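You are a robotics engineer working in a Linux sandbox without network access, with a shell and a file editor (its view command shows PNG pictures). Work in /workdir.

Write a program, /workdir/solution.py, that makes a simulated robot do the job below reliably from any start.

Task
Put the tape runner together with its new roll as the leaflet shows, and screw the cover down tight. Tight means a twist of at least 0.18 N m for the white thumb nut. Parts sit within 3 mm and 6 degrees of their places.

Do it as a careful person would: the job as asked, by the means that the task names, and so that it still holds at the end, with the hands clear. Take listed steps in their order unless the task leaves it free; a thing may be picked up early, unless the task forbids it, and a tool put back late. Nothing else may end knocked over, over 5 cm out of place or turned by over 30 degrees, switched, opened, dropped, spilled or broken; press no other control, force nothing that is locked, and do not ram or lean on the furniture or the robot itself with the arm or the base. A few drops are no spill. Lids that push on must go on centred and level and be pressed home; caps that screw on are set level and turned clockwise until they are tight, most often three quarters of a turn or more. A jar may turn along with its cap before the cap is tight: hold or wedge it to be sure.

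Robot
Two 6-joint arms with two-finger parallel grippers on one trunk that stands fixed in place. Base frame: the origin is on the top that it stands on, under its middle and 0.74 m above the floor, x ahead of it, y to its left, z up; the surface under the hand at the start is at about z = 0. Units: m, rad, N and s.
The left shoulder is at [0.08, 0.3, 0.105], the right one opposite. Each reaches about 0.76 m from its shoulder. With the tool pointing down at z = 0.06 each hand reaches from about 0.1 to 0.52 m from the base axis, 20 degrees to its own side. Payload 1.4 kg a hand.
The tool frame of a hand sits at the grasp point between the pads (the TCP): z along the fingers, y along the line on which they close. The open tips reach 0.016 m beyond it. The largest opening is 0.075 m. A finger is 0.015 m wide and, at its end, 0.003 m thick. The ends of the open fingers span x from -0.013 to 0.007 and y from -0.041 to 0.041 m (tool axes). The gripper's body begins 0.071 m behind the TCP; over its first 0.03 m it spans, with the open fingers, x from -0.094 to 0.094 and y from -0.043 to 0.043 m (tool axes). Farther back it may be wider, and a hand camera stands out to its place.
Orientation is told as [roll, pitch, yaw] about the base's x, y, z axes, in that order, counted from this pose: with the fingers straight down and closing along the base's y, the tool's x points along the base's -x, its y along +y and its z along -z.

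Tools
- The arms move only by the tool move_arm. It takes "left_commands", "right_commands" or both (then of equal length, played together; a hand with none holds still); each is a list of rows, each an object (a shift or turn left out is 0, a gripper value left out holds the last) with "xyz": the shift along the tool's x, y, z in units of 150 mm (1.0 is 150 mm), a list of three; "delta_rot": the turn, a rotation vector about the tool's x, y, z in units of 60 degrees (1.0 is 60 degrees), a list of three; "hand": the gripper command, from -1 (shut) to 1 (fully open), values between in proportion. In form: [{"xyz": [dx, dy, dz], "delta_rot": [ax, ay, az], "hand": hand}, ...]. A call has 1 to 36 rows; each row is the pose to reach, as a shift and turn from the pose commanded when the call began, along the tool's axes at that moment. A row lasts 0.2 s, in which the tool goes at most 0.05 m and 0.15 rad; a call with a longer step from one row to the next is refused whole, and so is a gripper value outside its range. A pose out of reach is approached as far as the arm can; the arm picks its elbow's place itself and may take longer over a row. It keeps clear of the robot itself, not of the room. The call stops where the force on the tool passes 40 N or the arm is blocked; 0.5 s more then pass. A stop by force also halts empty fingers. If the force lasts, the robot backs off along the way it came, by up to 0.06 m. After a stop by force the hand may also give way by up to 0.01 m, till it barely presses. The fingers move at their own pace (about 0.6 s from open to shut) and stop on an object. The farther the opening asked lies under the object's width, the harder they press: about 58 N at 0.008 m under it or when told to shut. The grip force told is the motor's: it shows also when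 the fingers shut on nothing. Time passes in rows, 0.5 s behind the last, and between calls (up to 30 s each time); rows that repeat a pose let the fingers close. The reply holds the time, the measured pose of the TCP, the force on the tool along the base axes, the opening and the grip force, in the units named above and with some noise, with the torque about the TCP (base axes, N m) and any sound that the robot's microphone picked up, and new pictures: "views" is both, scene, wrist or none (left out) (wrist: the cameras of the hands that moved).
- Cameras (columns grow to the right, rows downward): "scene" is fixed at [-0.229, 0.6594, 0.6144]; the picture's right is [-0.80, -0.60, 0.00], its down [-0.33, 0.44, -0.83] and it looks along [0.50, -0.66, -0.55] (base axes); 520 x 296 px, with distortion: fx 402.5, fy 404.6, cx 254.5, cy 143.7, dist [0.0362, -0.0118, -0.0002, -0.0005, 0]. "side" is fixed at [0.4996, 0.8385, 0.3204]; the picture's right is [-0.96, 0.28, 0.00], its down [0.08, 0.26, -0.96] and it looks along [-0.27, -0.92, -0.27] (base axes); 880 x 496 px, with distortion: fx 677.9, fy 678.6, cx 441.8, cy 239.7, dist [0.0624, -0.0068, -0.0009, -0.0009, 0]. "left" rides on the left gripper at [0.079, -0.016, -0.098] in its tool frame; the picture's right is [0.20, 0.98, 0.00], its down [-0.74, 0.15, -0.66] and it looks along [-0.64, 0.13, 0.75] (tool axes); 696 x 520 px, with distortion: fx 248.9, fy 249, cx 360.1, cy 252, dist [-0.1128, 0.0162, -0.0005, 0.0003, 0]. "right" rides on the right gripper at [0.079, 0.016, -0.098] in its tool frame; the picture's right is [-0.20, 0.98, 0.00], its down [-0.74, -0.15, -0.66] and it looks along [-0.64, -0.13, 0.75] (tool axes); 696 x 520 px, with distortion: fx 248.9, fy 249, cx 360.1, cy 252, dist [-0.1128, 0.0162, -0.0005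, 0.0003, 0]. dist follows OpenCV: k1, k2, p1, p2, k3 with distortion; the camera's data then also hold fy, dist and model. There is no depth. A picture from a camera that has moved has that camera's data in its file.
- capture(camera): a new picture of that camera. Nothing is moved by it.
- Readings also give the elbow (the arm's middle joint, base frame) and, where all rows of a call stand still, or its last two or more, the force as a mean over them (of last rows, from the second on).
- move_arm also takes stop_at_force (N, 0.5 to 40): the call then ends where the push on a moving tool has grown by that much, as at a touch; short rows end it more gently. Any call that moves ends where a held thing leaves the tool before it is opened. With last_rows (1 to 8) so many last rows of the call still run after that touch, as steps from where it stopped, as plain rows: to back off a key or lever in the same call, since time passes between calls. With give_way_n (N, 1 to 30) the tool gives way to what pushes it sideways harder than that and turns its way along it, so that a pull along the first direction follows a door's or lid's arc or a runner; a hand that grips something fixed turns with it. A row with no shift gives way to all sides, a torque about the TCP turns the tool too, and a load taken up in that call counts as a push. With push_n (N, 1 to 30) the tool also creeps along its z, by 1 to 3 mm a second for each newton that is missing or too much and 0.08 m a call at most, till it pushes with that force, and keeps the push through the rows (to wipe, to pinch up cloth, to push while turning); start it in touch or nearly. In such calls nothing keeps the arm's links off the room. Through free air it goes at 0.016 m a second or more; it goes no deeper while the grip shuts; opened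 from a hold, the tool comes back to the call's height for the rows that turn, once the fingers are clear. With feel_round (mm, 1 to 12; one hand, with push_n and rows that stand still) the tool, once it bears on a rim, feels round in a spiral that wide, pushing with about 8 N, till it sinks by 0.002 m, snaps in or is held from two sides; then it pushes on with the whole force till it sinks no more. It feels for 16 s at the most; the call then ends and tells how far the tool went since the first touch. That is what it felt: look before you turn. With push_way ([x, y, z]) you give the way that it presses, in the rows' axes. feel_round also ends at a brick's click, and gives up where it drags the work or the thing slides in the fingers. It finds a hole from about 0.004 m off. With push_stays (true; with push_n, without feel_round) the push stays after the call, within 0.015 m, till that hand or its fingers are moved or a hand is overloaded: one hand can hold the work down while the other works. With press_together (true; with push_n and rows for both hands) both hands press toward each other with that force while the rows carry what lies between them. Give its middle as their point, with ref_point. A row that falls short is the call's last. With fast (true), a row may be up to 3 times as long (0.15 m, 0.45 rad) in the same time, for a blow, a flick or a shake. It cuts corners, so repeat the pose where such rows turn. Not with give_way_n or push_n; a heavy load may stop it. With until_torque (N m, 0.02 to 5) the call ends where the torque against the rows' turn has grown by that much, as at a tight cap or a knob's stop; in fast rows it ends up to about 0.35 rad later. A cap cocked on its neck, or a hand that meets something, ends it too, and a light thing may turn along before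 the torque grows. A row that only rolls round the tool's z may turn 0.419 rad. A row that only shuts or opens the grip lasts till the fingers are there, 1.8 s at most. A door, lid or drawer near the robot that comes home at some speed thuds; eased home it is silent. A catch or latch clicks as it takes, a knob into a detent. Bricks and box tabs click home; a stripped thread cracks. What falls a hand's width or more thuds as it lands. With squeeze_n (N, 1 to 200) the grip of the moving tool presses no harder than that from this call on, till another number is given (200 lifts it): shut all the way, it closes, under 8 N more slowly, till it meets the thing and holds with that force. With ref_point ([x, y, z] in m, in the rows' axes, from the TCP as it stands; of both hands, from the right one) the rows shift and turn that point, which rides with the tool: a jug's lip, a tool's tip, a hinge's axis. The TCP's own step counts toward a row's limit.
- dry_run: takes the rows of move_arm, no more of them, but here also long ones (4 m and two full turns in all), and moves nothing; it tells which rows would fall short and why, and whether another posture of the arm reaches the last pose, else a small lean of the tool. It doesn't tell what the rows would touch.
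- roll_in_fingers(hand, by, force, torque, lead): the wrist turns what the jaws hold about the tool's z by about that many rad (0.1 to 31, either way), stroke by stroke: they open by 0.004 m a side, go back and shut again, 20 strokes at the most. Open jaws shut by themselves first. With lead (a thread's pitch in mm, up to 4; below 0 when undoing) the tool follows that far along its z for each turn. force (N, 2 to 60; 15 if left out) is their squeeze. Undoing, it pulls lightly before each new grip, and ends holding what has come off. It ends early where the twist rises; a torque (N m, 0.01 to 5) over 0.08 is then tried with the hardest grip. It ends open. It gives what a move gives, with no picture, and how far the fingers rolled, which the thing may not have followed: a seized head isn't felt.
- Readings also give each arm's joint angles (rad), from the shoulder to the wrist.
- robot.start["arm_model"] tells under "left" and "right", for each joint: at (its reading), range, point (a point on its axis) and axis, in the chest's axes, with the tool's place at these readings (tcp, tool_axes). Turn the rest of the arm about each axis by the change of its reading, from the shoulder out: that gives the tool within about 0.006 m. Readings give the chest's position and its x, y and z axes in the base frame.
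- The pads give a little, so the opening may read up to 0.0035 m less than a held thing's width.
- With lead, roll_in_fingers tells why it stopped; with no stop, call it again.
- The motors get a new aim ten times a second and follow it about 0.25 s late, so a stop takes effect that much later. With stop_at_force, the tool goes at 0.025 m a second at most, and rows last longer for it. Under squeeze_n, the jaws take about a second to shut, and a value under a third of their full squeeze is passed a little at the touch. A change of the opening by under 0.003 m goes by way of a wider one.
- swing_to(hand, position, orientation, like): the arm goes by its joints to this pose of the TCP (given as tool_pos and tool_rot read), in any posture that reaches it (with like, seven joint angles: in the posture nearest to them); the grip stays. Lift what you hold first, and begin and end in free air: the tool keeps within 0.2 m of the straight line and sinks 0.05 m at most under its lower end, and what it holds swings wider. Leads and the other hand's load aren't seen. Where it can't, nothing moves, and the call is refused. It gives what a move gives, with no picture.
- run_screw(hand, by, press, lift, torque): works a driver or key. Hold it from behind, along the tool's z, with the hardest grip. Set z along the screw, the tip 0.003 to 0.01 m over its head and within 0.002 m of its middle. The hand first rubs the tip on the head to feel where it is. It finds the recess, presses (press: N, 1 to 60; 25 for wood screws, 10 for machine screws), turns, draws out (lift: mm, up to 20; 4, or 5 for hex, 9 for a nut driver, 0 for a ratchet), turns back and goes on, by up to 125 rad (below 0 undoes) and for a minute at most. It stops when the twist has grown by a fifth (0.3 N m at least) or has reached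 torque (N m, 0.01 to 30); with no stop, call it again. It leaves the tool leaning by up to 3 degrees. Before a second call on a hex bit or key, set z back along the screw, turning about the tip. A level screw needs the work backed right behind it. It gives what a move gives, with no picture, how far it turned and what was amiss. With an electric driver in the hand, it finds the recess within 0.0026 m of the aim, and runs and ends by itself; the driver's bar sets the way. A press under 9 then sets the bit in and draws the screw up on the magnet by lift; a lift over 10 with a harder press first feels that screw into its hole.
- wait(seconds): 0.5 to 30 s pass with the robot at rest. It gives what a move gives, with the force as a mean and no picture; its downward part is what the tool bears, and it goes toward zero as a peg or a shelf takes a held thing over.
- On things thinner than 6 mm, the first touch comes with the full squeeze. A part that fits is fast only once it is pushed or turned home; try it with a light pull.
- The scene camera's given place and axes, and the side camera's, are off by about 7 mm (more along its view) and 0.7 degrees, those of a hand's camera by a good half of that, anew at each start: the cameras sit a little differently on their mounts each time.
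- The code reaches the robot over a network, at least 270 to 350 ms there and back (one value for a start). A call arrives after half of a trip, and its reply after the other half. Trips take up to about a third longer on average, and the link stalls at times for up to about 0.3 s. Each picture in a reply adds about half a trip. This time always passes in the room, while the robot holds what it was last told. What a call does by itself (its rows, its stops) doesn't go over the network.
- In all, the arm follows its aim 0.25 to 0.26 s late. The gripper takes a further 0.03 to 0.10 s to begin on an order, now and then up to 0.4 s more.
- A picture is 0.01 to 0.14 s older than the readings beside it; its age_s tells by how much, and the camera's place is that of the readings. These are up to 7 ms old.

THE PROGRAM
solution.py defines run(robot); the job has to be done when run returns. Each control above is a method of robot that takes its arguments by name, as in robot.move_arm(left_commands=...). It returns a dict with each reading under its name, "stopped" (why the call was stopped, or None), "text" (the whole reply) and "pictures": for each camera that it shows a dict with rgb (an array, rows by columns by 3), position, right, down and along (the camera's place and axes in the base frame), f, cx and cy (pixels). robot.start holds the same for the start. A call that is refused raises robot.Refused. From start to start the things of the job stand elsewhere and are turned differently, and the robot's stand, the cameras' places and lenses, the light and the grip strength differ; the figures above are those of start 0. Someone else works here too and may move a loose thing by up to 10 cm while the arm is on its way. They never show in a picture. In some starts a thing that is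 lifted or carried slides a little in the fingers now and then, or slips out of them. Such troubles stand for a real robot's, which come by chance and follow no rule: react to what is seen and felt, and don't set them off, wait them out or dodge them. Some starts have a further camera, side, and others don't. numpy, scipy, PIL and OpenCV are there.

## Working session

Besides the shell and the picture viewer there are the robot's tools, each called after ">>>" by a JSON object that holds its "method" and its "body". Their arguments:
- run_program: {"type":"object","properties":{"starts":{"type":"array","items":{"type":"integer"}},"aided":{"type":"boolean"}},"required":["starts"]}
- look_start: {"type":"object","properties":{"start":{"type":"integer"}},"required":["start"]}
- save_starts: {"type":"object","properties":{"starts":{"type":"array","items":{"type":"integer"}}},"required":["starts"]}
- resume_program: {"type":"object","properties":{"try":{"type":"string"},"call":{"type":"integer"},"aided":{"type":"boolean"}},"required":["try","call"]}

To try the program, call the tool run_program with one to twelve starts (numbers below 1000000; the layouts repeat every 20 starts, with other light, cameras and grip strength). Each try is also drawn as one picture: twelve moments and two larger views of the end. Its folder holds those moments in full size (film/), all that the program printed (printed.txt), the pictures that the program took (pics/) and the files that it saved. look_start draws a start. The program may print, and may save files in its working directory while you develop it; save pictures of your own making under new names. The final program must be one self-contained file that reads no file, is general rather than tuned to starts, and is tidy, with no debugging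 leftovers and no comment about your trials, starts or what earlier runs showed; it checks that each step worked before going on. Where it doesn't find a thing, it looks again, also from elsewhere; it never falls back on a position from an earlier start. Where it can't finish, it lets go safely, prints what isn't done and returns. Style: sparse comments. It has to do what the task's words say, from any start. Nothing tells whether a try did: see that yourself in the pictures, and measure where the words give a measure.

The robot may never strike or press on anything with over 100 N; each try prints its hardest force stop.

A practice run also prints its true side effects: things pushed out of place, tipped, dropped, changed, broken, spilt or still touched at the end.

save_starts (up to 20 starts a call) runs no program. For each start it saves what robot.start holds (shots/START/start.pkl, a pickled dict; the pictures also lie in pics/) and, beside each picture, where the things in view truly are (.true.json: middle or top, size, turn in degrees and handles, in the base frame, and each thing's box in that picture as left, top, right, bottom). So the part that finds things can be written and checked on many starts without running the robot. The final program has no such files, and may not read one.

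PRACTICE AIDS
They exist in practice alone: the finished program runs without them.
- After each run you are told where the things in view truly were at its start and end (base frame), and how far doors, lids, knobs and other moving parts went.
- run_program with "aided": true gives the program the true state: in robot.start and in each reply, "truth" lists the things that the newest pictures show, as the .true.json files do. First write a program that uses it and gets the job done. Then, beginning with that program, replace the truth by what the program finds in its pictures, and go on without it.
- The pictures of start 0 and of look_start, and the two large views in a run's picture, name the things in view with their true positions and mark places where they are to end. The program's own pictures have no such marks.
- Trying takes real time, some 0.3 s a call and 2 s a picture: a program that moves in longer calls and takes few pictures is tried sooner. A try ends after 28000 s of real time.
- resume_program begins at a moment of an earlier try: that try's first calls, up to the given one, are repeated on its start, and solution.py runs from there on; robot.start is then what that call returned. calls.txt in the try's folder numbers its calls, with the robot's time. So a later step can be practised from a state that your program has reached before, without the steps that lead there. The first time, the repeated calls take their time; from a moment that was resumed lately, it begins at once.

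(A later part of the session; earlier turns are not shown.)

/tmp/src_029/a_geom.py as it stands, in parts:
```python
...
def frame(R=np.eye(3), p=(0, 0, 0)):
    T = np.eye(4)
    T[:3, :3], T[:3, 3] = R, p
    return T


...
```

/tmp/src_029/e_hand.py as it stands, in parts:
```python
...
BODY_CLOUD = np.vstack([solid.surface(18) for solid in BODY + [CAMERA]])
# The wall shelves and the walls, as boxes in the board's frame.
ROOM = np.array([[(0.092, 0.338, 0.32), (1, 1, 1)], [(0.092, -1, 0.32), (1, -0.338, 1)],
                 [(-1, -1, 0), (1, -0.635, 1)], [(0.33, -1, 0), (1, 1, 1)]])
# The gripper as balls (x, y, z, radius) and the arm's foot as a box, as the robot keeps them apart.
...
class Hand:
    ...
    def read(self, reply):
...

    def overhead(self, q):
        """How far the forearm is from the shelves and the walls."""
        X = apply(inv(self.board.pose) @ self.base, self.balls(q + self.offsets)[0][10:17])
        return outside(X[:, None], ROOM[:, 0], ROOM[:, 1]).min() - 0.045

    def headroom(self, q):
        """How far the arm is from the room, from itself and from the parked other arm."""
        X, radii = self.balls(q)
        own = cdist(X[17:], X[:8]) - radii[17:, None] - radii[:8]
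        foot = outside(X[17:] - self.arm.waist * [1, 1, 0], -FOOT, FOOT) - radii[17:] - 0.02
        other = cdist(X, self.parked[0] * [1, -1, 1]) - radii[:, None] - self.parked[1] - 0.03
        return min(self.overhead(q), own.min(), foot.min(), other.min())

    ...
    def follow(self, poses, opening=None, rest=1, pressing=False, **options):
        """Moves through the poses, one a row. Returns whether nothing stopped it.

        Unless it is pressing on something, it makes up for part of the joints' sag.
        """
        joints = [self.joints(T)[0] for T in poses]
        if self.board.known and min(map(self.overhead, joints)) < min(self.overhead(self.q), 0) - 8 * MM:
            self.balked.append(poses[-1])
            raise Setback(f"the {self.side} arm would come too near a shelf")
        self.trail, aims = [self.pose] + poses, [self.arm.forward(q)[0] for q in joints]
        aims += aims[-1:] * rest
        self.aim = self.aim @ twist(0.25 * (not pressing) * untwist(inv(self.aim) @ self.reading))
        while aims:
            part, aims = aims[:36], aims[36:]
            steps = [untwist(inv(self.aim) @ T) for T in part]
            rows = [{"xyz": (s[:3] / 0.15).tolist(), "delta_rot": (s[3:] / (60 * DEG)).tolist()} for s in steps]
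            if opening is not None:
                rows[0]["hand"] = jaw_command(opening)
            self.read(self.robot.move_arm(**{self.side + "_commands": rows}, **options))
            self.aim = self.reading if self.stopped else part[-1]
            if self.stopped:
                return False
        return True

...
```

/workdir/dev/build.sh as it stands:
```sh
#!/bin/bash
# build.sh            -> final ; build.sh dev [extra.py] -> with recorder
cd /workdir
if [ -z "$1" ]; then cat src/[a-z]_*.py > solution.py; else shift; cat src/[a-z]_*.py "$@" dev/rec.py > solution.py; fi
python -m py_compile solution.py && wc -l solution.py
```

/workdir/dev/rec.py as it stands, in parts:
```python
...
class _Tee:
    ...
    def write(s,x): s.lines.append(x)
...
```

```bash
cd /workdir; cat src/i_job.py src/z_run.py; cat dev/x_side.py
```

```text
# ---------------------------------------------------------------- the job

# In the leaflet's order: the pin that a part goes on, the height of its seat, and
# the heights of its foot at which it meets something that guides it (mm).
SEATS = {"small wheel": ("drive", 5.2, [26.4]), "large wheel": ("post", 5.2, [48.5]),
         "spool": ("drive", 9.2, [30.2]), "tape roll": ("post", 9.2, [48.5, 30.2]),
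         "guide roller": ("guide", 4.6, [26.4]), "nose roller": ("nose", 4.6, [26.4]),
         "cover": ("post", 5.2, [20.5, 9]), "thumb nut": ("post", 41.4, [48.5])}
THREAD = 5.5 * MM
# The twist to reach beyond that of running down (N m), and the push that keeps the runner from turning along (N).
TIGHT, PUSH = 0.31, 22


class Assembler(Handler):
    def __init__(self, robot):
        super().__init__(robot)
        self.parts = [next(t for t in self.things if t.name == name) for name in SEATS]
        self.fitted, self.misses, self.tight, self.running = 0, 0, False, [0.05]

    @property
    def base(self):
        """What shows of the runner."""
        return self.cover if self.case.parent is self.cover else self.case

    def seat(self, part):
        pin, height, _ = SEATS[part.name]
        return self.case.pose @ shift(*np.array([*PINS[pin][:2], height]) * MM)

    def mouths(self, part):
        """How far over its seat a part meets its guides."""
        return (np.array(SEATS[part.name][2]) - SEATS[part.name][1]) * MM

    def rise(self, part):
        return max(self.mouths(part)[0] + 0.008, 0.033 * (part is self.cover))

    def seating(self, part):
        return [(0, lambda G: self.seat(part) if slant(G) < 27 * DEG else None)]

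    def misfit(self, part):
        """Where a part is, seen from its seat, leaving out the spin of a round one."""
        T = inv(self.seat(part)) @ part.pose
        return frame(between(UP, T[:3, 2]), T[:3, 3]) if part.shape.round else T

    def seated(self, part):
        error = untwist(self.misfit(part))
        most = (3.5 * MM, 1.9 * MM, 3 * DEG) if part is self.cover else (2.5 * MM, 2.5 * MM, 6 * DEG)
        return norm(error[:2]) < most[0] and -8 * MM < error[2] < most[1] and norm(error[3:]) < most[2]

    def over_seat(self, hand, height, offset=(0, 0)):
        part, seat = hand.load, self.seat(hand.load)
        return self.holding(hand, seat @ shift(*offset, height) @ inv(self.misfit(part)) @ inv(seat) @ part.pose)

    def sight(self, hand, base):
        """Measures a held part against what it goes on, as far as that shows."""
        seen = self.study(hand, self.picture(hand), [hand.load, base])
        for thing in (hand.load, base):
            if thing and thing not in seen:
                thing.stale = True
                raise Setback(f"the {thing.name} is not in sight")

    def nudge(self, hand, height, offset=(0, 0), step=0.004):
        self.glide(hand, self.over_seat(hand, height, offset), step, rest=2)
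        self.sight(hand, None if hand.load is self.cover else self.base)

    def line_up(self, hand, height):
        ends = np.array([PINS["post"], PINS["nose"]]) * MM * [hand.load is self.cover, 0, 0]
        for tries in range(4):
            T = self.misfit(hand.load)
            if (norm((apply(T, ends) - ends)[:, :2], axis=1).max() < (0.8 + 0.15 * tries) * MM
                    and T[2, 3] < height + 4 * MM and tilt(T) < 1.5 * DEG):
                return
            self.nudge(hand, height)

    def thread(self, hand):
        """Lowers a part onto its pin, feeling a little to the sides where it does not go."""
        part = hand.load
        for mouth in self.mouths(part):
            depth = max(mouth - 7 * MM, -MM)
            for offset in [(0, 0), (0, 0), *ring(1.2 * MM, sides=5)[[0, 2, 4, 1, 3]]]:
                self.line_up(hand, mouth + 3 * MM)
                self.nudge(hand, depth, offset, 0.002)
                if self.misfit(part)[2, 3] < (mouth + max(depth, 0)) / 2:
                    break
                self.nudge(hand, mouth + 4 * MM)
            else:
                raise Setback(f"the {part.name} does not go on")
        self.glide(hand, self.over_seat(hand, -0.5 * MM), 0.002, rest=2)

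    def present(self, hand, target):
        """Brings a held part over its seat. The cover stops beside it first, to see the case."""
        part = hand.load
        goal = self.holding(hand, lifted(target, self.rise(part)))
        if part is self.cover:
            asides = filter(hand.reaches, [shift(*offset, 0.018) @ goal for offset in ring(0.075, sides=12)])
            self.travel(hand, max(asides, key=lambda T: self.share(hand, self.case, T), default=goal))
            self.sight(hand, self.case)
            goal = self.over_seat(hand, self.rise(part))
        self.travel(hand, goal)
        self.sight(hand, None if part is self.cover else self.base)
        if norm(self.misfit(part)[:2, 3]) > 0.012:
            raise Setback("the runner has moved")

    def fit_part(self, hand):
        """Puts a held part on. Returns whether there was a way."""
        part = hand.load
        self.locate(self.base)
        _, target = self.placing(hand, part, inv(part.local), self.seating(part), self.rise(part))
        if target is None:
            return False
        self.present(hand, target)
        self.thread(hand)
        self.release(hand, doubt([0.7 * MM, 0.7 * MM, 2 * MM], [0.03, 0.03, 0.01]))
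        self.withdraw(hand)
        self.study(hand, self.picture(hand), [part, self.base])
        return True

    def clear(self, point, possible, but=None):
        """Picks up the neighbour of a point without which a step is possible, or else the nearest."""
        def rank(thing):
            thing.known = False
            helps = possible()
            thing.known = True
            return not helps, norm(thing.middle - point) - thing.shape.radius

        near = [t for t in self.loose(but) if t is not self.base and norm(t.middle - point) < 0.13 + t.shape.radius]
        for thing in sorted(near, key=rank):
            self.reserved = [self.outline(thing, thing.pose)]
            if self.take(thing, partial(self.spots, thing)):
                return
        self.margin = MARGIN / 4
        raise Setback("there is too little room")

    def free_sites(self):
        return [(cost, lambda G, T=T: T) for cost, T, blockers in self.sites() if not blockers][:60]

    def take_case(self):
        """Picks up the case to lay it flat and in reach, or first what is in the way of that."""
        for _, site, blockers in self.sites()[:1]:
            self.reserved = [self.outline(self.case, site)]
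            if any(self.take(thing, partial(self.spots, thing)) for thing in blockers):
                return
        self.reserved = []
        if not self.take(self.case, self.free_sites):
            self.clear(self.case.middle, lambda: self.plan(self.case, self.free_sites, 0.02)[1])

    def ways_on(self, part):
        """The (hand, grasp) by which a part could be put on its seat."""
        ways = [(hand, grasp(part.shape, yaw, pitch * DEG))
                for pitch, yaw, hand in product((0, -16), (0, np.pi)[:2 - part.shape.round], self.hands)]
        return [(hand, G) for hand, G in ways
                if self.placing(hand, part, G, self.seating(part), self.rise(part))[1] is not None]

    def take_part(self, part):
        """Picks up a part for its seat, or to lay it handier, or picks up what is in the way."""
        if self.take(part, partial(self.seating, part), self.rise(part)):
            return
        ways = self.ways_on(part)
        if not ways:
            self.clear(self.seat(part)[:3, 3], partial(self.ways_on, part), part)
        elif not self.take(part, partial(self.spots, part, ways)):
            self.clear(part.middle, lambda: any(self.pickups(hand, part) for hand in self.hands), part)

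    def strokes(self):
        """The hand for the nut, and its grasps along the longest clockwise stroke."""
        best, centre = (0, None, []), shift(*self.nut.pose[:3, 3])
        for pitch, hand in product((0, -8, -16, -24), self.hands):
            obstacles, cloud = self.obstacles(hand, self.nut, others=False), hand_cloud(gape(self.nut.shape))
            radial, run = heading(self.nut.middle - hand.arm.waist), []
            for yaw in radial + np.arange(75, -76, -7.5) * DEG:
                G = grasp(self.nut.shape, yaw, pitch * DEG, 1.5 * MM)
                cost = self.access(hand, obstacles, cloud, centre @ G, -0.012)
                run = run + [(cost, G)] if cost < np.inf else []
                merit = len(run) > 6 and len(run) / (1 - pitch / 8) - np.mean([cost for cost, _ in run])
                if merit > best[0]:
                    best = merit, hand, [G for _, G in run[:len(run) - (len(run) - 1) % 4]]
        if best[1] is None:
            raise Setback("the thumb nut is out of reach")
        return best[1:]

    def grip_nut(self, hand, G):
        """Takes hold of the nut on its post. Returns the frame about whose z it turns."""
        for _ in range(2):
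            if not self.look(hand, self.nut, self.cover) and self.nut.stale:
                raise Setback("the thumb nut is not in sight")
            goal = shift(*self.nut.pose[:3, 3]) @ G
            near = distance(hand.pose, goal) < 5 * MM
            hand.settle(goal, MM, 2)
            if near:
                break
        hand.grip(0)
        if abs(hand.opening - self.nut.shape.width + MM) > 3 * MM:
            self.leave_nut(hand)
            raise Setback("the thumb nut is not gripped squarely")
        return shift(*self.nut.pose[:2, 3], (hand.pose @ inv(G))[2, 3])

    def leave_nut(self, hand, moved=(0, 0)):
        hand.follow([hand.pose], pressing=True)
        hand.grip(gape(self.nut.shape))
        self.cover.local = shift(*moved) @ self.cover.local
        self.cover.loosen(doubt([1.5 * MM, 1.5 * MM, 0], [0, 0, 0.04 + norm(moved) / 0.05]))
        self.nut.loosen(doubt([0.2 * MM, 0.2 * MM, 0.6 * MM], [0.01, 0.01, 0]))
        self.nut.stale = self.cover.stale = True

    def nut_down(self):
        return self.misfit(self.nut)[2, 3] < 2.2 * MM - THREAD

    def run_nut(self, hand, poses, depth, torque):
        if hand.follow([lifted(T, -depth) for T in poses], pressing=True, until_torque=torque):
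            self.running.append(hand.torque[2])

    def snug(self, hand, poses):
        """Bears on the nut and turns it, in small steps once it gets stiff. Returns whether it got tight."""
        depth, free, twists = 8 * MM, hand.force[2], []
        for k, T in enumerate(poses[:1] + poses):
            if not hand.follow([lifted(T, -depth)], rest=3, pressing=True):
                break
            depth = min(depth + np.clip((PUSH - hand.force[2] + free) / 2500, -3 * MM, 4 * MM), 16 * MM)
            twists.append(hand.torque[2] - np.median(self.running))
            twist_now, sliding = np.mean(twists[-2:]), norm((hand.pose - T)[:2, 3]) > 6 * MM
            if k > 2 and twist_now > TIGHT - 0.06 * sliding:
                print(f"The thumb nut takes {twist_now:.2f} N m more than in running down.")
                return True
            if sliding:
                break
            if k == 3 and twist_now < 0.08:
                self.run_nut(hand, poses[k:], depth, 0.25)
                break
        return False

    def tighten(self):
        """Runs the nut down stroke by stroke until it is tight."""
        self.locate(self.cover)
        hand, grasps = self.strokes()
        self.travel(hand, shift(*self.nut.pose[:3, 3]) @ grasps[0] @ shift(z=-0.02), gape(self.nut.shape))
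        for _ in range(11 * 48 // (len(grasps) - 1)):
            axis = self.grip_nut(hand, grasps[0])
            poses, gripped = [axis @ G for G in grasps], hand.pose @ inv(grasps[0])
            if self.nut_down():
                self.tight = self.snug(hand, poses)
            else:
                self.run_nut(hand, poses[:1] + poses, 4 * MM, 0.4)
            done = np.argmin([norm(hand.pose[:3, :3] - G[:3, :3]) for G in grasps])
            moved = (hand.pose @ inv(grasps[done]) - gripped)[:2, 3]
            moved *= ramp(norm(moved), 3 * MM, 6 * MM)
            self.leave_nut(hand, moved)
            if self.tight:
                break
            self.move(hand, [shift(*moved) @ T for T in poses[done::-1]], rest=2)
        self.withdraw(hand)
        self.look(hand, self.nut, self.cover)
        self.tight &= self.nut_down()
        if not self.tight:
            raise Setback("the thumb nut is not down and tight")

    def unload(self, hand, part):
        """Fits what a hand holds if that is due and can be done, and else puts it down."""
        thing, self.misses = hand.load, self.misses + 1
        if not (thing is part and self.misses < 4 and self.fit_part(hand)
                or thing is self.case and self.put_down(hand, self.free_sites())
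                or thing is part and self.put_down(hand, self.spots(part, self.ways_on(part)))
                or self.put_down(hand, self.spots(thing))):
            raise Setback(f"there is no place for the {thing.name}")
        self.misses, self.reserved = 0, []

    def sited(self):
        return self.fitted > 0 or self.case.parent is None and self.siting(self.case.pose) < 2

    def step(self):
        """Does the next thing that the job needs."""
        if not self.board.known:
            return self.survey()
        part = self.parts[self.fitted] if self.fitted < len(self.parts) else None
        for hand in self.hands:
            if hand.load:
                return self.unload(hand, part if self.sited() else None)
        self.misses = 0
        for thing in self.things:
            if not thing.known and not thing.missed:
                thing.missed = True
                self.locate(thing)
        self.locate(self.base)
        if not self.sited():
            return self.take_case()
        if not part:
            return self.tighten()
        self.locate(part)
        if not self.seated(part):
            return self.take_part(part)
        if part is self.cover:
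            self.case.attach(part)
        else:
            part.attach(self.case)
        self.fitted, self.margin = self.fitted + 1, MARGIN

    def attempt(self, action, *arguments):
        """Returns whether an action went without a setback."""
        try:
            action(*arguments)
        except (Setback, self.robot.Refused) as setback:
            print(f"Setback: {setback}.")
            return False
        return True

    def work(self):
        setbacks = 0
        for _ in range(100):
            fitted = self.fitted
            if not self.attempt(self.step):
                setbacks += 1
                for hand in self.hands:
                    self.attempt(self.recover, hand)
            if self.fitted > fitted:
                setbacks = 0
            if self.tight or setbacks > 7:
                return

    def stand_clear(self):
        for hand in self.hands:
            if hand.load:
                self.attempt(self.put_down, hand, self.spots(hand.load))
            if hand.load:
                self.attempt(self.let_go, hand)
            if self.board.known:
                self.attempt(self.park, hand)


def run(robot):
    job = Assembler(robot)
    job.work()
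    job.stand_clear()
    if job.tight:
        print("The tape runner is put together and its cover is screwed down tight.")
    else:
        left = [f"fitting the {part.name}" for part in job.parts[job.fitted:]]
        print("Not done:", ", ".join(left + ["tightening the thumb nut"]))

# practice harness: lets some parts fall on their sides; ends after the tape roll
_plain=run
def run(robot):
    rng=np.random.default_rng(int(abs(robot.start['left_tool_pos'][0]*1e4+robot.start['right_tool_pos'][1]*1e7)))
    todo={'small wheel','large wheel','tape roll'}
    unload=Assembler.unload;step=Assembler.step
    def faulty(s,hand,part):
        t=hand.load
        if t.name not in todo: return unload(s,hand,part)
        todo.discard(t.name)
        outl=[s.outline(o,o.pose) for o in s.loose(t)];opts=[]
        for x,y,turn,pitch in product(np.arange(.24,.44,.02),np.arange(-.25,.4,.03),(-130,-115,115,130),(80,88,96)):
            gap=min(s.spacing(t,shift(x,y),outl))
            T=frame(tool_axes(heading(np.array([x,y,0])-hand.arm.waist)+turn*DEG,pitch*DEG),(x,y,.118))
            if gap>.02 and s.strain(hand,T)<5: opts.append((-min(gap,.06)+rng.random()*.02-pitch*.002,T))
        for _,T in sorted(opts,key=first)[:10]:
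            if s.route(hand,T):
                s.travel(hand,T);hand.grip(OPEN)
                print(f'DROP {t.name} row 0/0 from {(t.middle*1000).round()}')
                hand.stopped='left the tool'
                raise Setback('dropped')
        print('no drop')
    def short(s):
        if s.fitted==4: s.tight=True
        else: step(s)
    Assembler.unload,Assembler.step=faulty,short
    _plain(robot)
```

```bash
cd /workdir; python - <<'E'
import sys; sys.path.insert(0,'dev')
p='src/e_hand.py'; s=open(p).read()
s=s.replace('''# The wall shelves and the walls, as boxes in the board's frame.
ROOM = np.array([[(0.092, 0.338, 0.32), (1, 1, 1)], [(0.092, -1, 0.32), (1, -0.338, 1)],
                 [(-1, -1, 0), (1, -0.635, 1)], [(0.33, -1, 0), (1, 1, 1)]])''','''# The wall shelves, the walls and the layer of things on the table, as boxes in the board's frame.
ROOM = np.array([[(0.092, 0.338, 0.32), (1, 1, 1)], [(0.092, -1, 0.32), (1, -0.338, 1)],
                 [(-1, -1, 0), (1, -0.635, 1)], [(0.33, -1, 0), (1, 1, 1)], [(-1, -1, -1), (1, 1, 0.048)]])''')
s=s.replace('''"""How far the forearm is from the shelves and the walls."""''','''"""How far the forearm is from the shelves, the walls and the table's things."""''')
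s=s.replace('''would come too near a shelf")''','''would come too near the furniture")''')
s=s.replace('def overhead(','def leeway(').replace('self.overhead','self.leeway')
open(p,'w').write(s)
E
grep -n "overhead\|leeway" -r src dev/*.py | head -20; cat dev/t_step.py; ls runs | tail -5
```

```text
src/e_hand.py:108:    def leeway(self, q):
src/e_hand.py:119:        return min(self.leeway(q), own.min(), foot.min(), other.min())
src/e_hand.py:142:        if self.board.known and min(map(self.leeway, joints)) < min(self.leeway(self.q), 0) - 8 * MM:
# what would the program do at these recorded moments?
import sys,time
exec(open('/workdir/dev/lib.py').read())
np.set_printoptions(precision=3,suppress=True)
R=Run(int(sys.argv[1]),int(sys.argv[2]));sc=R.sc
class Done(Exception): pass
f=lambda T:(T[:3,3].round(3),round(np.arcsin(T[2,0])/DEG),round(heading(-T[:2,0])/DEG))
def drive(hand,goal,opening=None):
    if distance(goal,hand.lookout(*PARK))<.01:
        if distance(goal,hand.pose)>.02: hand.q=hand.joints(goal)[0];hand.nudge(np.zeros(18))
        return
    if opening: hand.opening=min(opening,hand.opening)
    print('  drive',hand.side,f(goal),'route',len(sc.route(hand,goal,opening) or []));raise Done
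sc.drive=drive
tr=sc.transfer
def transfer(t,*a):
    t0=time.time();r=tr(t,*a)
    print('  plan',t.name,*((round(r[0],1),r[1].side,f(t.pose@r[2]),'->',f(r[3]@r[2]),'lean',round(tilt(r[3])/DEG)) if r[1] else ('none',)),'%.1fs'%(time.time()-t0));return r
sc.transfer=transfer
for n in sys.argv[3:]:
    restore(sc,R.states[('at',int(n))]);print(n);t0=time.time()
    try:
        for _ in range(2): sc.step()
    except Done: pass
    except Setback as e: print(e)
    print('  %.1fs'%(time.time()-t0))
034_start53
035_start40
035_start50
035_start52
035_start53
```

```bash
cd /workdir; dev/build.sh; awk 'length>120{print FILENAME": "FNR": "length}' solution.py; python -m pyflakes solution.py 2>&1 | head; python - <<'E'
import re,ast,collections
s=open('solution.py').read()
t=ast.parse(s)
names=collections.Counter(re.findall(r'[A-Za-z_][A-Za-z_0-9]*',s))
for n in ast.walk(t):
    if isinstance(n,(ast.FunctionDef,ast.ClassDef)) and names[n.name]<2: print('unused',n.name)
    if isinstance(n,ast.Name) and isinstance(n.ctx,ast.Store) and names[n.id]<2: print('unused var',n.id)
    if isinstance(n,ast.Attribute) and isinstance(n.ctx,ast.Store) and names[n.attr]<2: print('unused attr',n.attr)
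E
grep -n "open(\|pickle\|truth" solution.py; cp -r src /tmp/src_036; cp solution.py /tmp/solution_036.py
```

```text
2180 solution.py
python3.13: No module named pyflakes
```

>>> {"method": "run_program", "body": {"starts": [212,213,214,215,216,217,218,219,224,221,227,230]}}

```text
start 212: the program ran to its end; ended at 685 s after 356 calls; force stops 0; side effects: none; picture: runs/036_start212/film.png
truly, at the start (base frame, m): tape runner case middle [0.23, -0.002, 0.033], turned -61.0 degrees; large drive wheel middle [0.435, 0.04, 0.021], turned -123.0 degrees; small drive wheel middle [0.339, 0.347, 0.013], turned -35.0 degrees; new tape roll middle [0.379, -0.072, 0.016], turned 98.0 degrees; red winding spool middle [0.342, 0.13, 0.016], turned 110.0 degrees; black nose roller middle [0.265, -0.359, 0.01], turned -47.0 degrees; green guide roller middle [0.231, -0.302, 0.018], turned 134.0 degrees; tape runner cover middle [0.434, -0.267, 0.031], turned 66.0 degrees; white thumb nut middle [0.479, -0.124, 0.015], turned -52.0 degrees; runner project board middle [0.37, -0.01, 0.004], turned -90.0 degrees; leaflet middle [0.628, -0.007, 0.133], turned -90.0 degrees
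truly, at the end (base frame, m): tape runner case middle [0.263, 0.017, 0.033], turned 74.0 degrees; large drive wheel middle [0.275, 0.059, 0.026], turned -139.0 degrees; small drive wheel middle [0.261, 0.011, 0.026], turned -176.0 degrees; new tape roll middle [0.275, 0.059, 0.026], turned 113.0 degrees; red winding spool middle [0.261, 0.012, 0.026], turned 64.0 degrees; black nose roller middle [0.241, -0.061, 0.023], turned 52.0 degrees; green guide roller middle [0.245, -0.026, 0.023], turned -135.0 degrees; tape runner cover middle [0.262, 0.017, 0.035], turned 74.0 degrees; white thumb nut middle [0.274, 0.059, 0.051], turned -56.0 degrees; runner project board middle [0.369, -0.01, 0.004], turned -90.0 degrees
The thumb nut takes 0.32 N m more than in running down.
The tape runner is put together and its cover is screwed down tight.

start 213: the program ran to its end; ended at 663 s after 360 calls; force stops 0; side effects: none; picture: runs/036_start213/film.png
truly, at the start (base frame, m): tape runner case middle [0.188, -0.047, 0.033], turned 159.0 degrees; large drive wheel middle [0.309, 0.181, 0.021], turned -99.0 degrees; small drive wheel middle [0.214, 0.194, 0.021], turned 92.0 degrees; new tape roll middle [0.163, 0.102, 0.013], turned -149.0 degrees; red winding spool middle [0.459, 0.201, 0.016], turned -157.0 degrees; black nose roller middle [0.32, -0.15, 0.018], turned 100.0 degrees; green guide roller middle [0.162, -0.143, 0.01], turned -142.0 degrees; tape runner cover middle [0.367, -0.277, 0.031], turned 106.0 degrees; white thumb nut middle [0.27, -0.156, 0.015], turned -115.0 degrees; runner project board middle [0.32, -0.06, 0.004], turned -90.0 degrees; leaflet middle [0.587, -0.068, 0.133], turned -88.0 degrees
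truly, at the end (base frame, m): tape runner case middle [0.267, 0.018, 0.033], turned 44.0 degrees; large drive wheel middle [0.299, 0.049, 0.026], turned -129.0 degrees; small drive wheel middle [0.263, 0.014, 0.026], turned 48.0 degrees; red winding spool middle [0.263, 0.014, 0.026], turned 156.0 degrees; green guide roller middle [0.231, -0.011, 0.023], turned -111.0 degrees; tape runner cover middle [0.268, 0.018, 0.035], turned 44.0 degrees; white thumb nut middle [0.299, 0.049, 0.051], turned -152.0 degrees; runner project board middle [0.32, -0.06, 0.004], turned -90.0 degrees; yellow gift box middle [0.32, 0.718, 0.035], turned -81.0 degrees
The thumb nut takes 0.33 N m more than in running down.
The tape runner is put together and its cover is screwed down tight.

start 214: the program ran to its end; ended at 746 s after 387 calls; force stops 0; side effects: none; picture: runs/036_start214/film.png
truly, at the start (base frame, m): tape runner case middle [0.238, -0.012, 0.033], turned 63.0 degrees; large drive wheel middle [0.438, 0.15, 0.021], turned -84.0 degrees; small drive wheel middle [0.289, 0.231, 0.021], turned -174.0 degrees; new tape roll middle [0.537, 0.332, 0.008], turned 28.0 degrees; red winding spool middle [0.494, 0.218, 0.016], turned -115.0 degrees; black nose roller middle [0.425, 0.065, 0.018], turned -70.0 degrees; green guide roller middle [0.531, -0.124, 0.007], turned -82.0 degrees; tape runner cover middle [0.445, -0.121, 0.031], turned -90.0 degrees; white thumb nut middle [0.262, -0.205, 0.015], turned -16.0 degrees; runner project board middle [0.37, -0.01, 0.004], turned -90.0 degrees; leaflet middle [0.643, 0.001, 0.133], turned -90.0 degrees
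truly, at the end (base frame, m): tape runner case middle [0.284, -0.027, 0.033], turned -94.0 degrees; large drive wheel middle [0.281, -0.07, 0.026], turned -144.0 degrees; small drive wheel middle [0.285, -0.019, 0.026], turned 137.0 degrees; new tape roll middle [0.282, -0.07, 0.026], turned -22.0 degrees; red winding spool middle [0.285, -0.019, 0.026], turned -163.0 degrees; black nose roller middle [0.291, 0.055, 0.023], turned -118.0 degrees; green guide roller middle [0.293, 0.019, 0.023], turned -179.0 degrees; tape runner cover middle [0.284, -0.028, 0.035], turned -94.0 degrees; white thumb nut middle [0.281, -0.07, 0.051], turned -51.0 degrees; runner project board middle [0.37, -0.01, 0.004], turned -90.0 degrees
The thumb nut takes 0.32 N m more than in running down.
The tape runner is put together and its cover is screwed down tight.

start 215: the program ran to its end; ended at 784 s after 382 calls; force stops 0; side effects: none; picture: runs/036_start215/film.png
truly, at the start (base frame, m): tape runner case middle [0.161, -0.012, 0.031], turned -93.0 degrees; large drive wheel middle [0.486, 0.354, 0.013], turned -49.0 degrees; small drive wheel middle [0.421, 0.117, 0.021], turned -165.0 degrees; new tape roll middle [0.345, 0.055, 0.016], turned -79.0 degrees; red winding spool middle [0.291, 0.155, 0.016], turned 86.0 degrees; black nose roller middle [0.164, -0.138, 0.009], turned -94.0 degrees; green guide roller middle [0.257, -0.003, 0.018], turned -110.0 degrees; tape runner cover middle [0.28, -0.241, 0.031], turned 80.0 degrees; white thumb nut middle [0.174, -0.249, 0.012], turned -125.0 degrees; runner project board middle [0.322, 0.024, 0.004], turned -89.0 degrees; leaflet middle [0.59, 0.039, 0.133], turned -89.0 degrees
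truly, at the end (base frame, m): tape runner case middle [0.279, -0.068, 0.033], turned -164.0 degrees; large drive wheel middle [0.237, -0.081, 0.026], turned -137.0 degrees; small drive wheel middle [0.285, -0.067, 0.026], turned 179.0 degrees; new tape roll middle [0.237, -0.081, 0.026], turned 179.0 degrees; red winding spool middle [0.285, -0.067, 0.026], turned -17.0 degrees; black nose roller middle [0.357, -0.046, 0.023], turned -170.0 degrees; green guide roller middle [0.324, -0.06, 0.023], turned -123.0 degrees; tape runner cover middle [0.278, -0.069, 0.035], turned -164.0 degrees; white thumb nut middle [0.237, -0.08, 0.051], turned -81.0 degrees; runner project board middle [0.322, 0.024, 0.004], turned -89.0 degrees
The thumb nut takes 0.41 N m more than in running down.
The tape runner is put together and its cover is screwed down tight.

start 216: the program ran to its end; ended at 121 s after 43 calls; force stops 0; side effects: none; picture: runs/036_start216/film.png
truly, at the start (base frame, m): tape runner case middle [0.197, -0.037, 0.031], turned -12.0 degrees; large drive wheel middle [0.214, 0.279, 0.019], turned -28.0 degrees; small drive wheel middle [0.444, 0.103, 0.021], turned 36.0 degrees; new tape roll middle [0.355, 0.186, 0.016], turned 84.0 degrees; red winding spool middle [0.231, 0.089, 0.016], turned -168.0 degrees; black nose roller middle [0.241, -0.315, 0.01], turned 21.0 degrees; green guide roller middle [0.27, -0.144, 0.018], turned -91.0 degrees; tape runner cover middle [0.445, -0.071, 0.031], turned -90.0 degrees; white thumb nut middle [0.342, -0.147, 0.015], turned -118.0 degrees; runner project board middle [0.37, 0.04, 0.004], turned -90.0 degrees; leaflet middle [0.634, 0.102, 0.133], turned -91.0 degrees
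truly, at the end (base frame, m): tape runner case middle [0.128, 0.032, 0.025], turned -13.0 degrees; large drive wheel middle [0.214, 0.279, 0.019], turned -28.0 degrees; small drive wheel middle [0.444, 0.103, 0.021], turned 36.0 degrees; new tape roll middle [0.355, 0.186, 0.016], turned 84.0 degrees; red winding spool middle [0.336, 0.396, 0.008], turned -93.0 degrees; black nose roller middle [0.241, -0.315, 0.01], turned 21.0 degrees; green guide roller middle [0.27, -0.144, 0.018], turned -91.0 degrees; tape runner cover middle [0.445, -0.071, 0.031], turned -90.0 degrees; white thumb nut middle [0.342, -0.147, 0.015], turned -118.0 degrees; runner project board middle [0.37, 0.04, 0.004], turned -90.0 degrees
Setback: there is too little room.
Setback: there is too little room.
Setback: there is too little room.
Setback: there is too little room.
Setback: there is too little room.
Setback: there is too little room.
Setback: there is too little room.
Setback: there is too little room.
Not done: fitting the small wheel, fitting the large wheel, fitting the spool, fitting the tape roll, fitting the guide roller, fitting the nose roller, fitting the cover, fitting the thumb nut, tightening the thumb nut

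start 217: the program ran to its end; ended at 235 s after 136 calls; force stops 0; side effects: none; picture: runs/036_start217/film.png
truly, at the start (base frame, m): tape runner case middle [0.214, -0.02, 0.033], turned -37.0 degrees; large drive wheel middle [0.168, 0.149, 0.02], turned -157.0 degrees; small drive wheel middle [0.364, 0.192, 0.021], turned 79.0 degrees; new tape roll middle [0.319, 0.309, 0.008], turned -133.0 degrees; red winding spool middle [0.332, 0.128, 0.016], turned -157.0 degrees; black nose roller middle [0.234, -0.267, 0.018], turned 51.0 degrees; green guide roller middle [0.24, -0.153, 0.018], turned 61.0 degrees; tape runner cover middle [0.387, -0.197, 0.031], turned 103.0 degrees; white thumb nut middle [0.235, -0.211, 0.015], turned 11.0 degrees; leaflet middle [0.582, -0.079, 0.133], turned -89.0 degrees; runner project board middle [0.312, -0.042, 0.004], turned -91.0 degrees
truly, at the end (base frame, m): tape runner case middle [0.214, -0.02, 0.033], turned -37.0 degrees; large drive wheel middle [0.168, 0.149, 0.02], turned -157.0 degrees; small drive wheel middle [0.364, 0.192, 0.021], turned 79.0 degrees; new tape roll middle [0.319, 0.309, 0.008], turned -133.0 degrees; red winding spool middle [0.332, 0.128, 0.016], turned -157.0 degrees; black nose roller middle [0.234, -0.267, 0.018], turned 51.0 degrees; green guide roller middle [0.24, -0.153, 0.018], turned 61.0 degrees; tape runner cover middle [0.387, -0.197, 0.031], turned 103.0 degrees; white thumb nut middle [0.235, -0.211, 0.015], turned 11.0 degrees; runner project board middle [0.312, -0.042, 0.004], turned -91.0 degrees; yellow gift box middle [0.32, 0.718, 0.035], turned -81.0 degrees; leaflet middle [0.582, -0.079, 0.133], turned -89.0 degrees
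Setback: the board is not to be found.
Setback: the board is not to be found.
Setback: the board is not to be found.
Setback: the board is not to be found.
Setback: the board is not to be found.
Setback: the board is not to be found.
Setback: the board is not to be found.
Setback: the board is not to be found.
Not done: fitting the small wheel, fitting the large wheel, fitting the spool, fitting the tape roll, fitting the guide roller, fitting the nose roller, fitting the cover, fitting the thumb nut, tightening the thumb nut

start 218: the program ran to its end; ended at 643 s after 328 calls; force stops 0; side effects: none; picture: runs/036_start218/film.png
truly, at the start (base frame, m): tape runner case middle [0.33, -0.002, 0.033], turned -90.0 degrees; large drive wheel middle [0.347, 0.329, 0.013], turned -63.0 degrees; small drive wheel middle [0.248, -0.106, 0.021], turned 167.0 degrees; new tape roll middle [0.47, 0.228, 0.016], turned 159.0 degrees; red winding spool middle [0.461, 0.144, 0.016], turned -10.0 degrees; black nose roller middle [0.202, 0.028, 0.01], turned 124.0 degrees; green guide roller middle [0.226, -0.052, 0.018], turned -8.0 degrees; tape runner cover middle [0.445, -0.121, 0.031], turned -90.0 degrees; white thumb nut middle [0.426, -0.255, 0.015], turned -138.0 degrees; runner project board middle [0.37, -0.01, 0.004], turned -90.0 degrees; leaflet middle [0.635, -0.01, 0.133], turned -90.0 degrees
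truly, at the end (base frame, m): tape runner case middle [0.329, -0.008, 0.033], turned -100.0 degrees; large drive wheel middle [0.322, -0.051, 0.026], turned -133.0 degrees; small drive wheel middle [0.33, -0.001, 0.026], turned 112.0 degrees; new tape roll middle [0.322, -0.051, 0.026], turned 104.0 degrees; red winding spool middle [0.33, -0.001, 0.026], turned -49.0 degrees; black nose roller middle [0.342, 0.073, 0.023], turned 84.0 degrees; green guide roller middle [0.341, 0.037, 0.023], turned -3.0 degrees; tape runner cover middle [0.329, -0.008, 0.035], turned -100.0 degrees; white thumb nut middle [0.321, -0.051, 0.051], turned -140.0 degrees; runner project board middle [0.37, -0.01, 0.004], turned -90.0 degrees
The thumb nut takes 0.35 N m more than in running down.
The tape runner is put together and its cover is screwed down tight.

start 219: the program ran to its end; ended at 667 s after 342 calls; force stops 0; side effects: none; picture: runs/036_start219/film.png
truly, at the start (base frame, m): tape runner case middle [0.417, 0.193, 0.033], turned 97.0 degrees; large drive wheel middle [0.458, 0.424, 0.021], turned -86.0 degrees; small drive wheel middle [0.441, 0.344, 0.021], turned -98.0 degrees; new tape roll middle [0.342, 0.521, 0.008], turned -108.0 degrees; red winding spool middle [0.352, 0.061, 0.016], turned -102.0 degrees; black nose roller middle [0.274, 0.26, 0.018], turned -9.0 degrees; green guide roller middle [0.142, 0.174, 0.01], turned -12.0 degrees; tape runner cover middle [0.401, -0.099, 0.031], turned -72.0 degrees; white thumb nut middle [0.485, 0.045, 0.015], turned -85.0 degrees; runner project board middle [0.37, 0.14, 0.004], turned -90.0 degrees; leaflet middle [0.633, 0.223, 0.133], turned -90.0 degrees
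truly, at the end (base frame, m): tape runner case middle [0.284, -0.028, 0.033], turned -92.0 degrees; large drive wheel middle [0.283, -0.071, 0.026], turned -178.0 degrees; small drive wheel middle [0.285, -0.021, 0.026], turned -146.0 degrees; new tape roll middle [0.284, -0.071, 0.026], turned 144.0 degrees; red winding spool middle [0.285, -0.021, 0.026], turned -105.0 degrees; black nose roller middle [0.287, 0.054, 0.023], turned -84.0 degrees; tape runner cover middle [0.284, -0.028, 0.035], turned -92.0 degrees; white thumb nut middle [0.283, -0.071, 0.051], turned -164.0 degrees; runner project board middle [0.37, 0.139, 0.004], turned -90.0 degrees; leaflet middle [0.633, 0.223, 0.133], turned -90.0 degrees
The thumb nut takes 0.37 N m more than in running down.
The tape runner is put together and its cover is screwed down tight.

start 224: the program ran to its end; ended at 762 s after 386 calls; force stops 0; side effects: none; picture: runs/036_start224/film.png
truly, at the start (base frame, m): tape runner case middle [0.266, 0.128, 0.033], turned -76.0 degrees; large drive wheel middle [0.28, 0.339, 0.021], turned -73.0 degrees; small drive wheel middle [0.243, 0.266, 0.021], turned 88.0 degrees; new tape roll middle [0.251, 0.445, 0.013], turned -77.0 degrees; red winding spool middle [0.372, 0.485, 0.008], turned 48.0 degrees; black nose roller middle [0.2, -0.034, 0.009], turned -100.0 degrees; green guide roller middle [0.429, 0.138, 0.018], turned -77.0 degrees; tape runner cover middle [0.446, 0.018, 0.031], turned -91.0 degrees; white thumb nut middle [0.22, 0.0, 0.012], turned -124.0 degrees; runner project board middle [0.372, 0.13, 0.004], turned -91.0 degrees; leaflet middle [0.639, 0.172, 0.133], turned -92.0 degrees
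truly, at the end (base frame, m): tape runner case middle [0.26, 0.13, 0.033], turned -79.0 degrees; large drive wheel middle [0.269, 0.087, 0.026], turned -137.0 degrees; small drive wheel middle [0.259, 0.137, 0.026], turned 39.0 degrees; new tape roll middle [0.269, 0.087, 0.026], turned 145.0 degrees; red winding spool middle [0.259, 0.136, 0.026], turned -76.0 degrees; green guide roller middle [0.256, 0.177, 0.023], turned -36.0 degrees; tape runner cover middle [0.261, 0.129, 0.035], turned -79.0 degrees; white thumb nut middle [0.269, 0.088, 0.051], turned -16.0 degrees; runner project board middle [0.371, 0.131, 0.004], turned -91.0 degrees; leaflet middle [0.639, 0.172, 0.133], turned -92.0 degrees
Setback: the left hand was stopped: stopped in row 11 (left hand): the held thing left the tool; the commanded pose is now the measured one.
The cover has slipped out.
Setback: the right hand was stopped: stopped in row 13 (right hand): the held thing left the tool; the commanded pose is now the measured one.
The thumb nut has slipped out.
The thumb nut takes 0.35 N m more than in running down.
The tape runner is put together and its cover is screwed down tight.

start 221: the program ran to its end; ended at 649 s after 341 calls; force stops 0; side effects: none; picture: runs/036_start221/film.png
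truly, at the start (base frame, m): tape runner case middle [0.212, -0.035, 0.031], turned -84.0 degrees; large drive wheel middle [0.244, 0.287, 0.021], turned -77.0 degrees; small drive wheel middle [0.337, 0.302, 0.021], turned 70.0 degrees; new tape roll middle [0.485, 0.158, 0.016], turned 4.0 degrees; red winding spool middle [0.458, 0.324, 0.016], turned 146.0 degrees; black nose roller middle [0.382, 0.171, 0.018], turned -33.0 degrees; green guide roller middle [0.456, 0.109, 0.018], turned -79.0 degrees; tape runner cover middle [0.445, -0.021, 0.031], turned -90.0 degrees; white thumb nut middle [0.164, -0.171, 0.007], turned 165.0 degrees; runner project board middle [0.37, 0.09, 0.004], turned -90.0 degrees; leaflet middle [0.633, 0.11, 0.133], turned -91.0 degrees
truly, at the end (base frame, m): tape runner case middle [0.279, -0.026, 0.033], turned -86.0 degrees; large drive wheel middle [0.283, -0.07, 0.026], turned -164.0 degrees; small drive wheel middle [0.278, -0.02, 0.026], turned 28.0 degrees; new tape roll middle [0.283, -0.07, 0.026], turned -52.0 degrees; red winding spool middle [0.278, -0.02, 0.026], turned 148.0 degrees; black nose roller middle [0.273, 0.055, 0.023], turned -91.0 degrees; green guide roller middle [0.281, 0.02, 0.023], turned -105.0 degrees; tape runner cover middle [0.279, -0.027, 0.035], turned -86.0 degrees; white thumb nut middle [0.283, -0.07, 0.051], turned 179.0 degrees; runner project board middle [0.37, 0.09, 0.004], turned -90.0 degrees
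The thumb nut takes 0.33 N m more than in running down.
The tape runner is put together and its cover is screwed down tight.

start 227: the program ran to its end; ended at 743 s after 371 calls; force stops 0; side effects: none; picture: runs/036_start227/film.png
truly, at the start (base frame, m): tape runner case middle [0.282, 0.084, 0.033], turned 12.0 degrees; large drive wheel middle [0.402, 0.34, 0.017], turned -138.0 degrees; small drive wheel middle [0.22, 0.261, 0.017], turned -107.0 degrees; new tape roll middle [0.336, 0.232, 0.016], turned 131.0 degrees; red winding spool middle [0.251, 0.326, 0.012], turned -39.0 degrees; black nose roller middle [0.153, -0.316, 0.01], turned 166.0 degrees; green guide roller middle [0.366, -0.106, 0.018], turned -23.0 degrees; tape runner cover middle [0.466, -0.066, 0.031], turned 83.0 degrees; white thumb nut middle [0.251, -0.235, 0.015], turned -71.0 degrees; runner project board middle [0.37, 0.014, 0.004], turned -91.0 degrees; leaflet middle [0.635, -0.01, 0.133], turned -90.0 degrees
truly, at the end (base frame, m): tape runner case middle [0.276, 0.021, 0.033], turned 70.0 degrees; large drive wheel middle [0.292, 0.061, 0.026], turned 71.0 degrees; small drive wheel middle [0.274, 0.014, 0.026], turned 126.0 degrees; new tape roll middle [0.292, 0.062, 0.026], turned 84.0 degrees; red winding spool middle [0.274, 0.015, 0.026], turned 151.0 degrees; black nose roller middle [0.248, -0.056, 0.023], turned 177.0 degrees; green guide roller middle [0.255, -0.021, 0.023], turned -11.0 degrees; tape runner cover middle [0.276, 0.02, 0.035], turned 70.0 degrees; white thumb nut middle [0.291, 0.061, 0.051], turned -50.0 degrees; runner project board middle [0.37, 0.014, 0.004], turned -91.0 degrees
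The thumb nut takes 0.37 N m more than in running down.
The tape runner is put together and its cover is screwed down tight.

start 230: the program ran to its end; ended at 669 s after 340 calls; force stops 0; side effects: none; picture: runs/036_start230/film.png
truly, at the start (base frame, m): tape runner case middle [0.236, 0.106, 0.033], turned -110.0 degrees; large drive wheel middle [0.36, 0.194, 0.021], turned -94.0 degrees; small drive wheel middle [0.247, 0.305, 0.021], turned 7.0 degrees; new tape roll middle [0.421, 0.317, 0.016], turned 166.0 degrees; red winding spool middle [0.462, 0.19, 0.016], turned -79.0 degrees; black nose roller middle [0.3, -0.208, 0.018], turned -72.0 degrees; green guide roller middle [0.474, -0.256, 0.01], turned 103.0 degrees; tape runner cover middle [0.419, -0.082, 0.031], turned 171.0 degrees; white thumb nut middle [0.269, -0.067, 0.015], turned -105.0 degrees; runner project board middle [0.37, 0.09, 0.004], turned -90.0 degrees; leaflet middle [0.641, 0.048, 0.133], turned -89.0 degrees
truly, at the end (base frame, m): tape runner case middle [0.303, 0.06, 0.033], turned 123.0 degrees; large drive wheel middle [0.279, 0.096, 0.026], turned -136.0 degrees; small drive wheel middle [0.307, 0.054, 0.026], turned -66.0 degrees; new tape roll middle [0.28, 0.096, 0.026], turned 109.0 degrees; red winding spool middle [0.307, 0.054, 0.026], turned 164.0 degrees; black nose roller middle [0.346, -0.008, 0.023], turned -52.0 degrees; green guide roller middle [0.324, 0.018, 0.023], turned -73.0 degrees; tape runner cover middle [0.303, 0.06, 0.035], turned 123.0 degrees; white thumb nut middle [0.279, 0.097, 0.051], turned -139.0 degrees; runner project board middle [0.37, 0.09, 0.004], turned -90.0 degrees
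The thumb nut takes 0.33 N m more than in running down.
The tape runner is put together and its cover is screwed down tight.
```

```bash
cd /workdir; ls runs/036_start216 runs/036_start216/pics runs/036_start217/pics | head -80; cat runs/036_start216/calls.txt | cut -c1-200
```

```text
runs/036_start216:
calls.txt
film
film.png
pics
printed.txt
solution.py

runs/036_start216/pics:
000_left.json
000_left.png
000_right.json
000_right.png
000_scene.json
000_scene.png
000_side.json
000_side.png
002_left.json
002_left.png
005_left.json
005_left.png
007_right.json
007_right.png
010_right.json
010_right.png
014_right.json
014_right.png
019_left.json
019_left.png
022_left.json
022_left.png
024_left.json
024_left.png
029_left.json
029_left.png
034_left.json
034_left.png

runs/036_start217/pics:
000_left.json
000_left.png
000_right.json
000_right.png
000_scene.json
000_scene.png
000_side.json
000_side.png
002_left.json
002_left.png
005_left.json
005_left.png
007_right.json
007_right.png
010_right.json
010_right.png
015_left.json
015_left.png
017_left.json
017_left.png
020_left.json
020_left.png
022_left.json
022_left.png
025_right.json
025_right.png
027_right.json
027_right.png
030_right.json
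030_right.png
032_right.json
032_right.png
037_left.json
037_left.png
040_left.json
040_left.png
042_left.json
042_left.png
045_left.json
045_left.png
047_right.json
1 3.1 s move_arm
2 3.5 s capture
3 7.4 s move_arm
4 7.8 s capture
5 10.7 s move_arm
6 11.1 s capture
7 15.1 s move_arm
8 15.4 s capture
9 28.8 s move_arm
10 33.4 s move_arm
11 33.7 s capture
12 48.9 s move_arm
13 50.3 s move_arm
14 53.8 s move_arm
15 54.2 s capture
16 56.3 s move_arm
17 56.7 s capture
18 58.6 s move_arm
19 59.0 s capture
20 61.4 s move_arm
21 67.3 s move_arm
22 67.7 s capture
23 70.1 s move_arm
24 72.0 s move_arm
25 73.9 s move_arm
26 74.3 s capture
27 79.6 s move_arm
28 80.9 s move_arm
29 84.8 s move_arm
30 86.1 s move_arm
31 90.3 s move_arm
32 91.6 s move_arm
33 95.5 s move_arm
34 96.9 s move_arm
35 101.0 s move_arm
36 102.3 s move_arm
37 106.3 s move_arm
38 107.6 s move_arm
39 111.5 s move_arm
40 112.9 s move_arm
41 116.8 s move_arm
42 118.1 s move_arm
43 120.5 s move_arm
```

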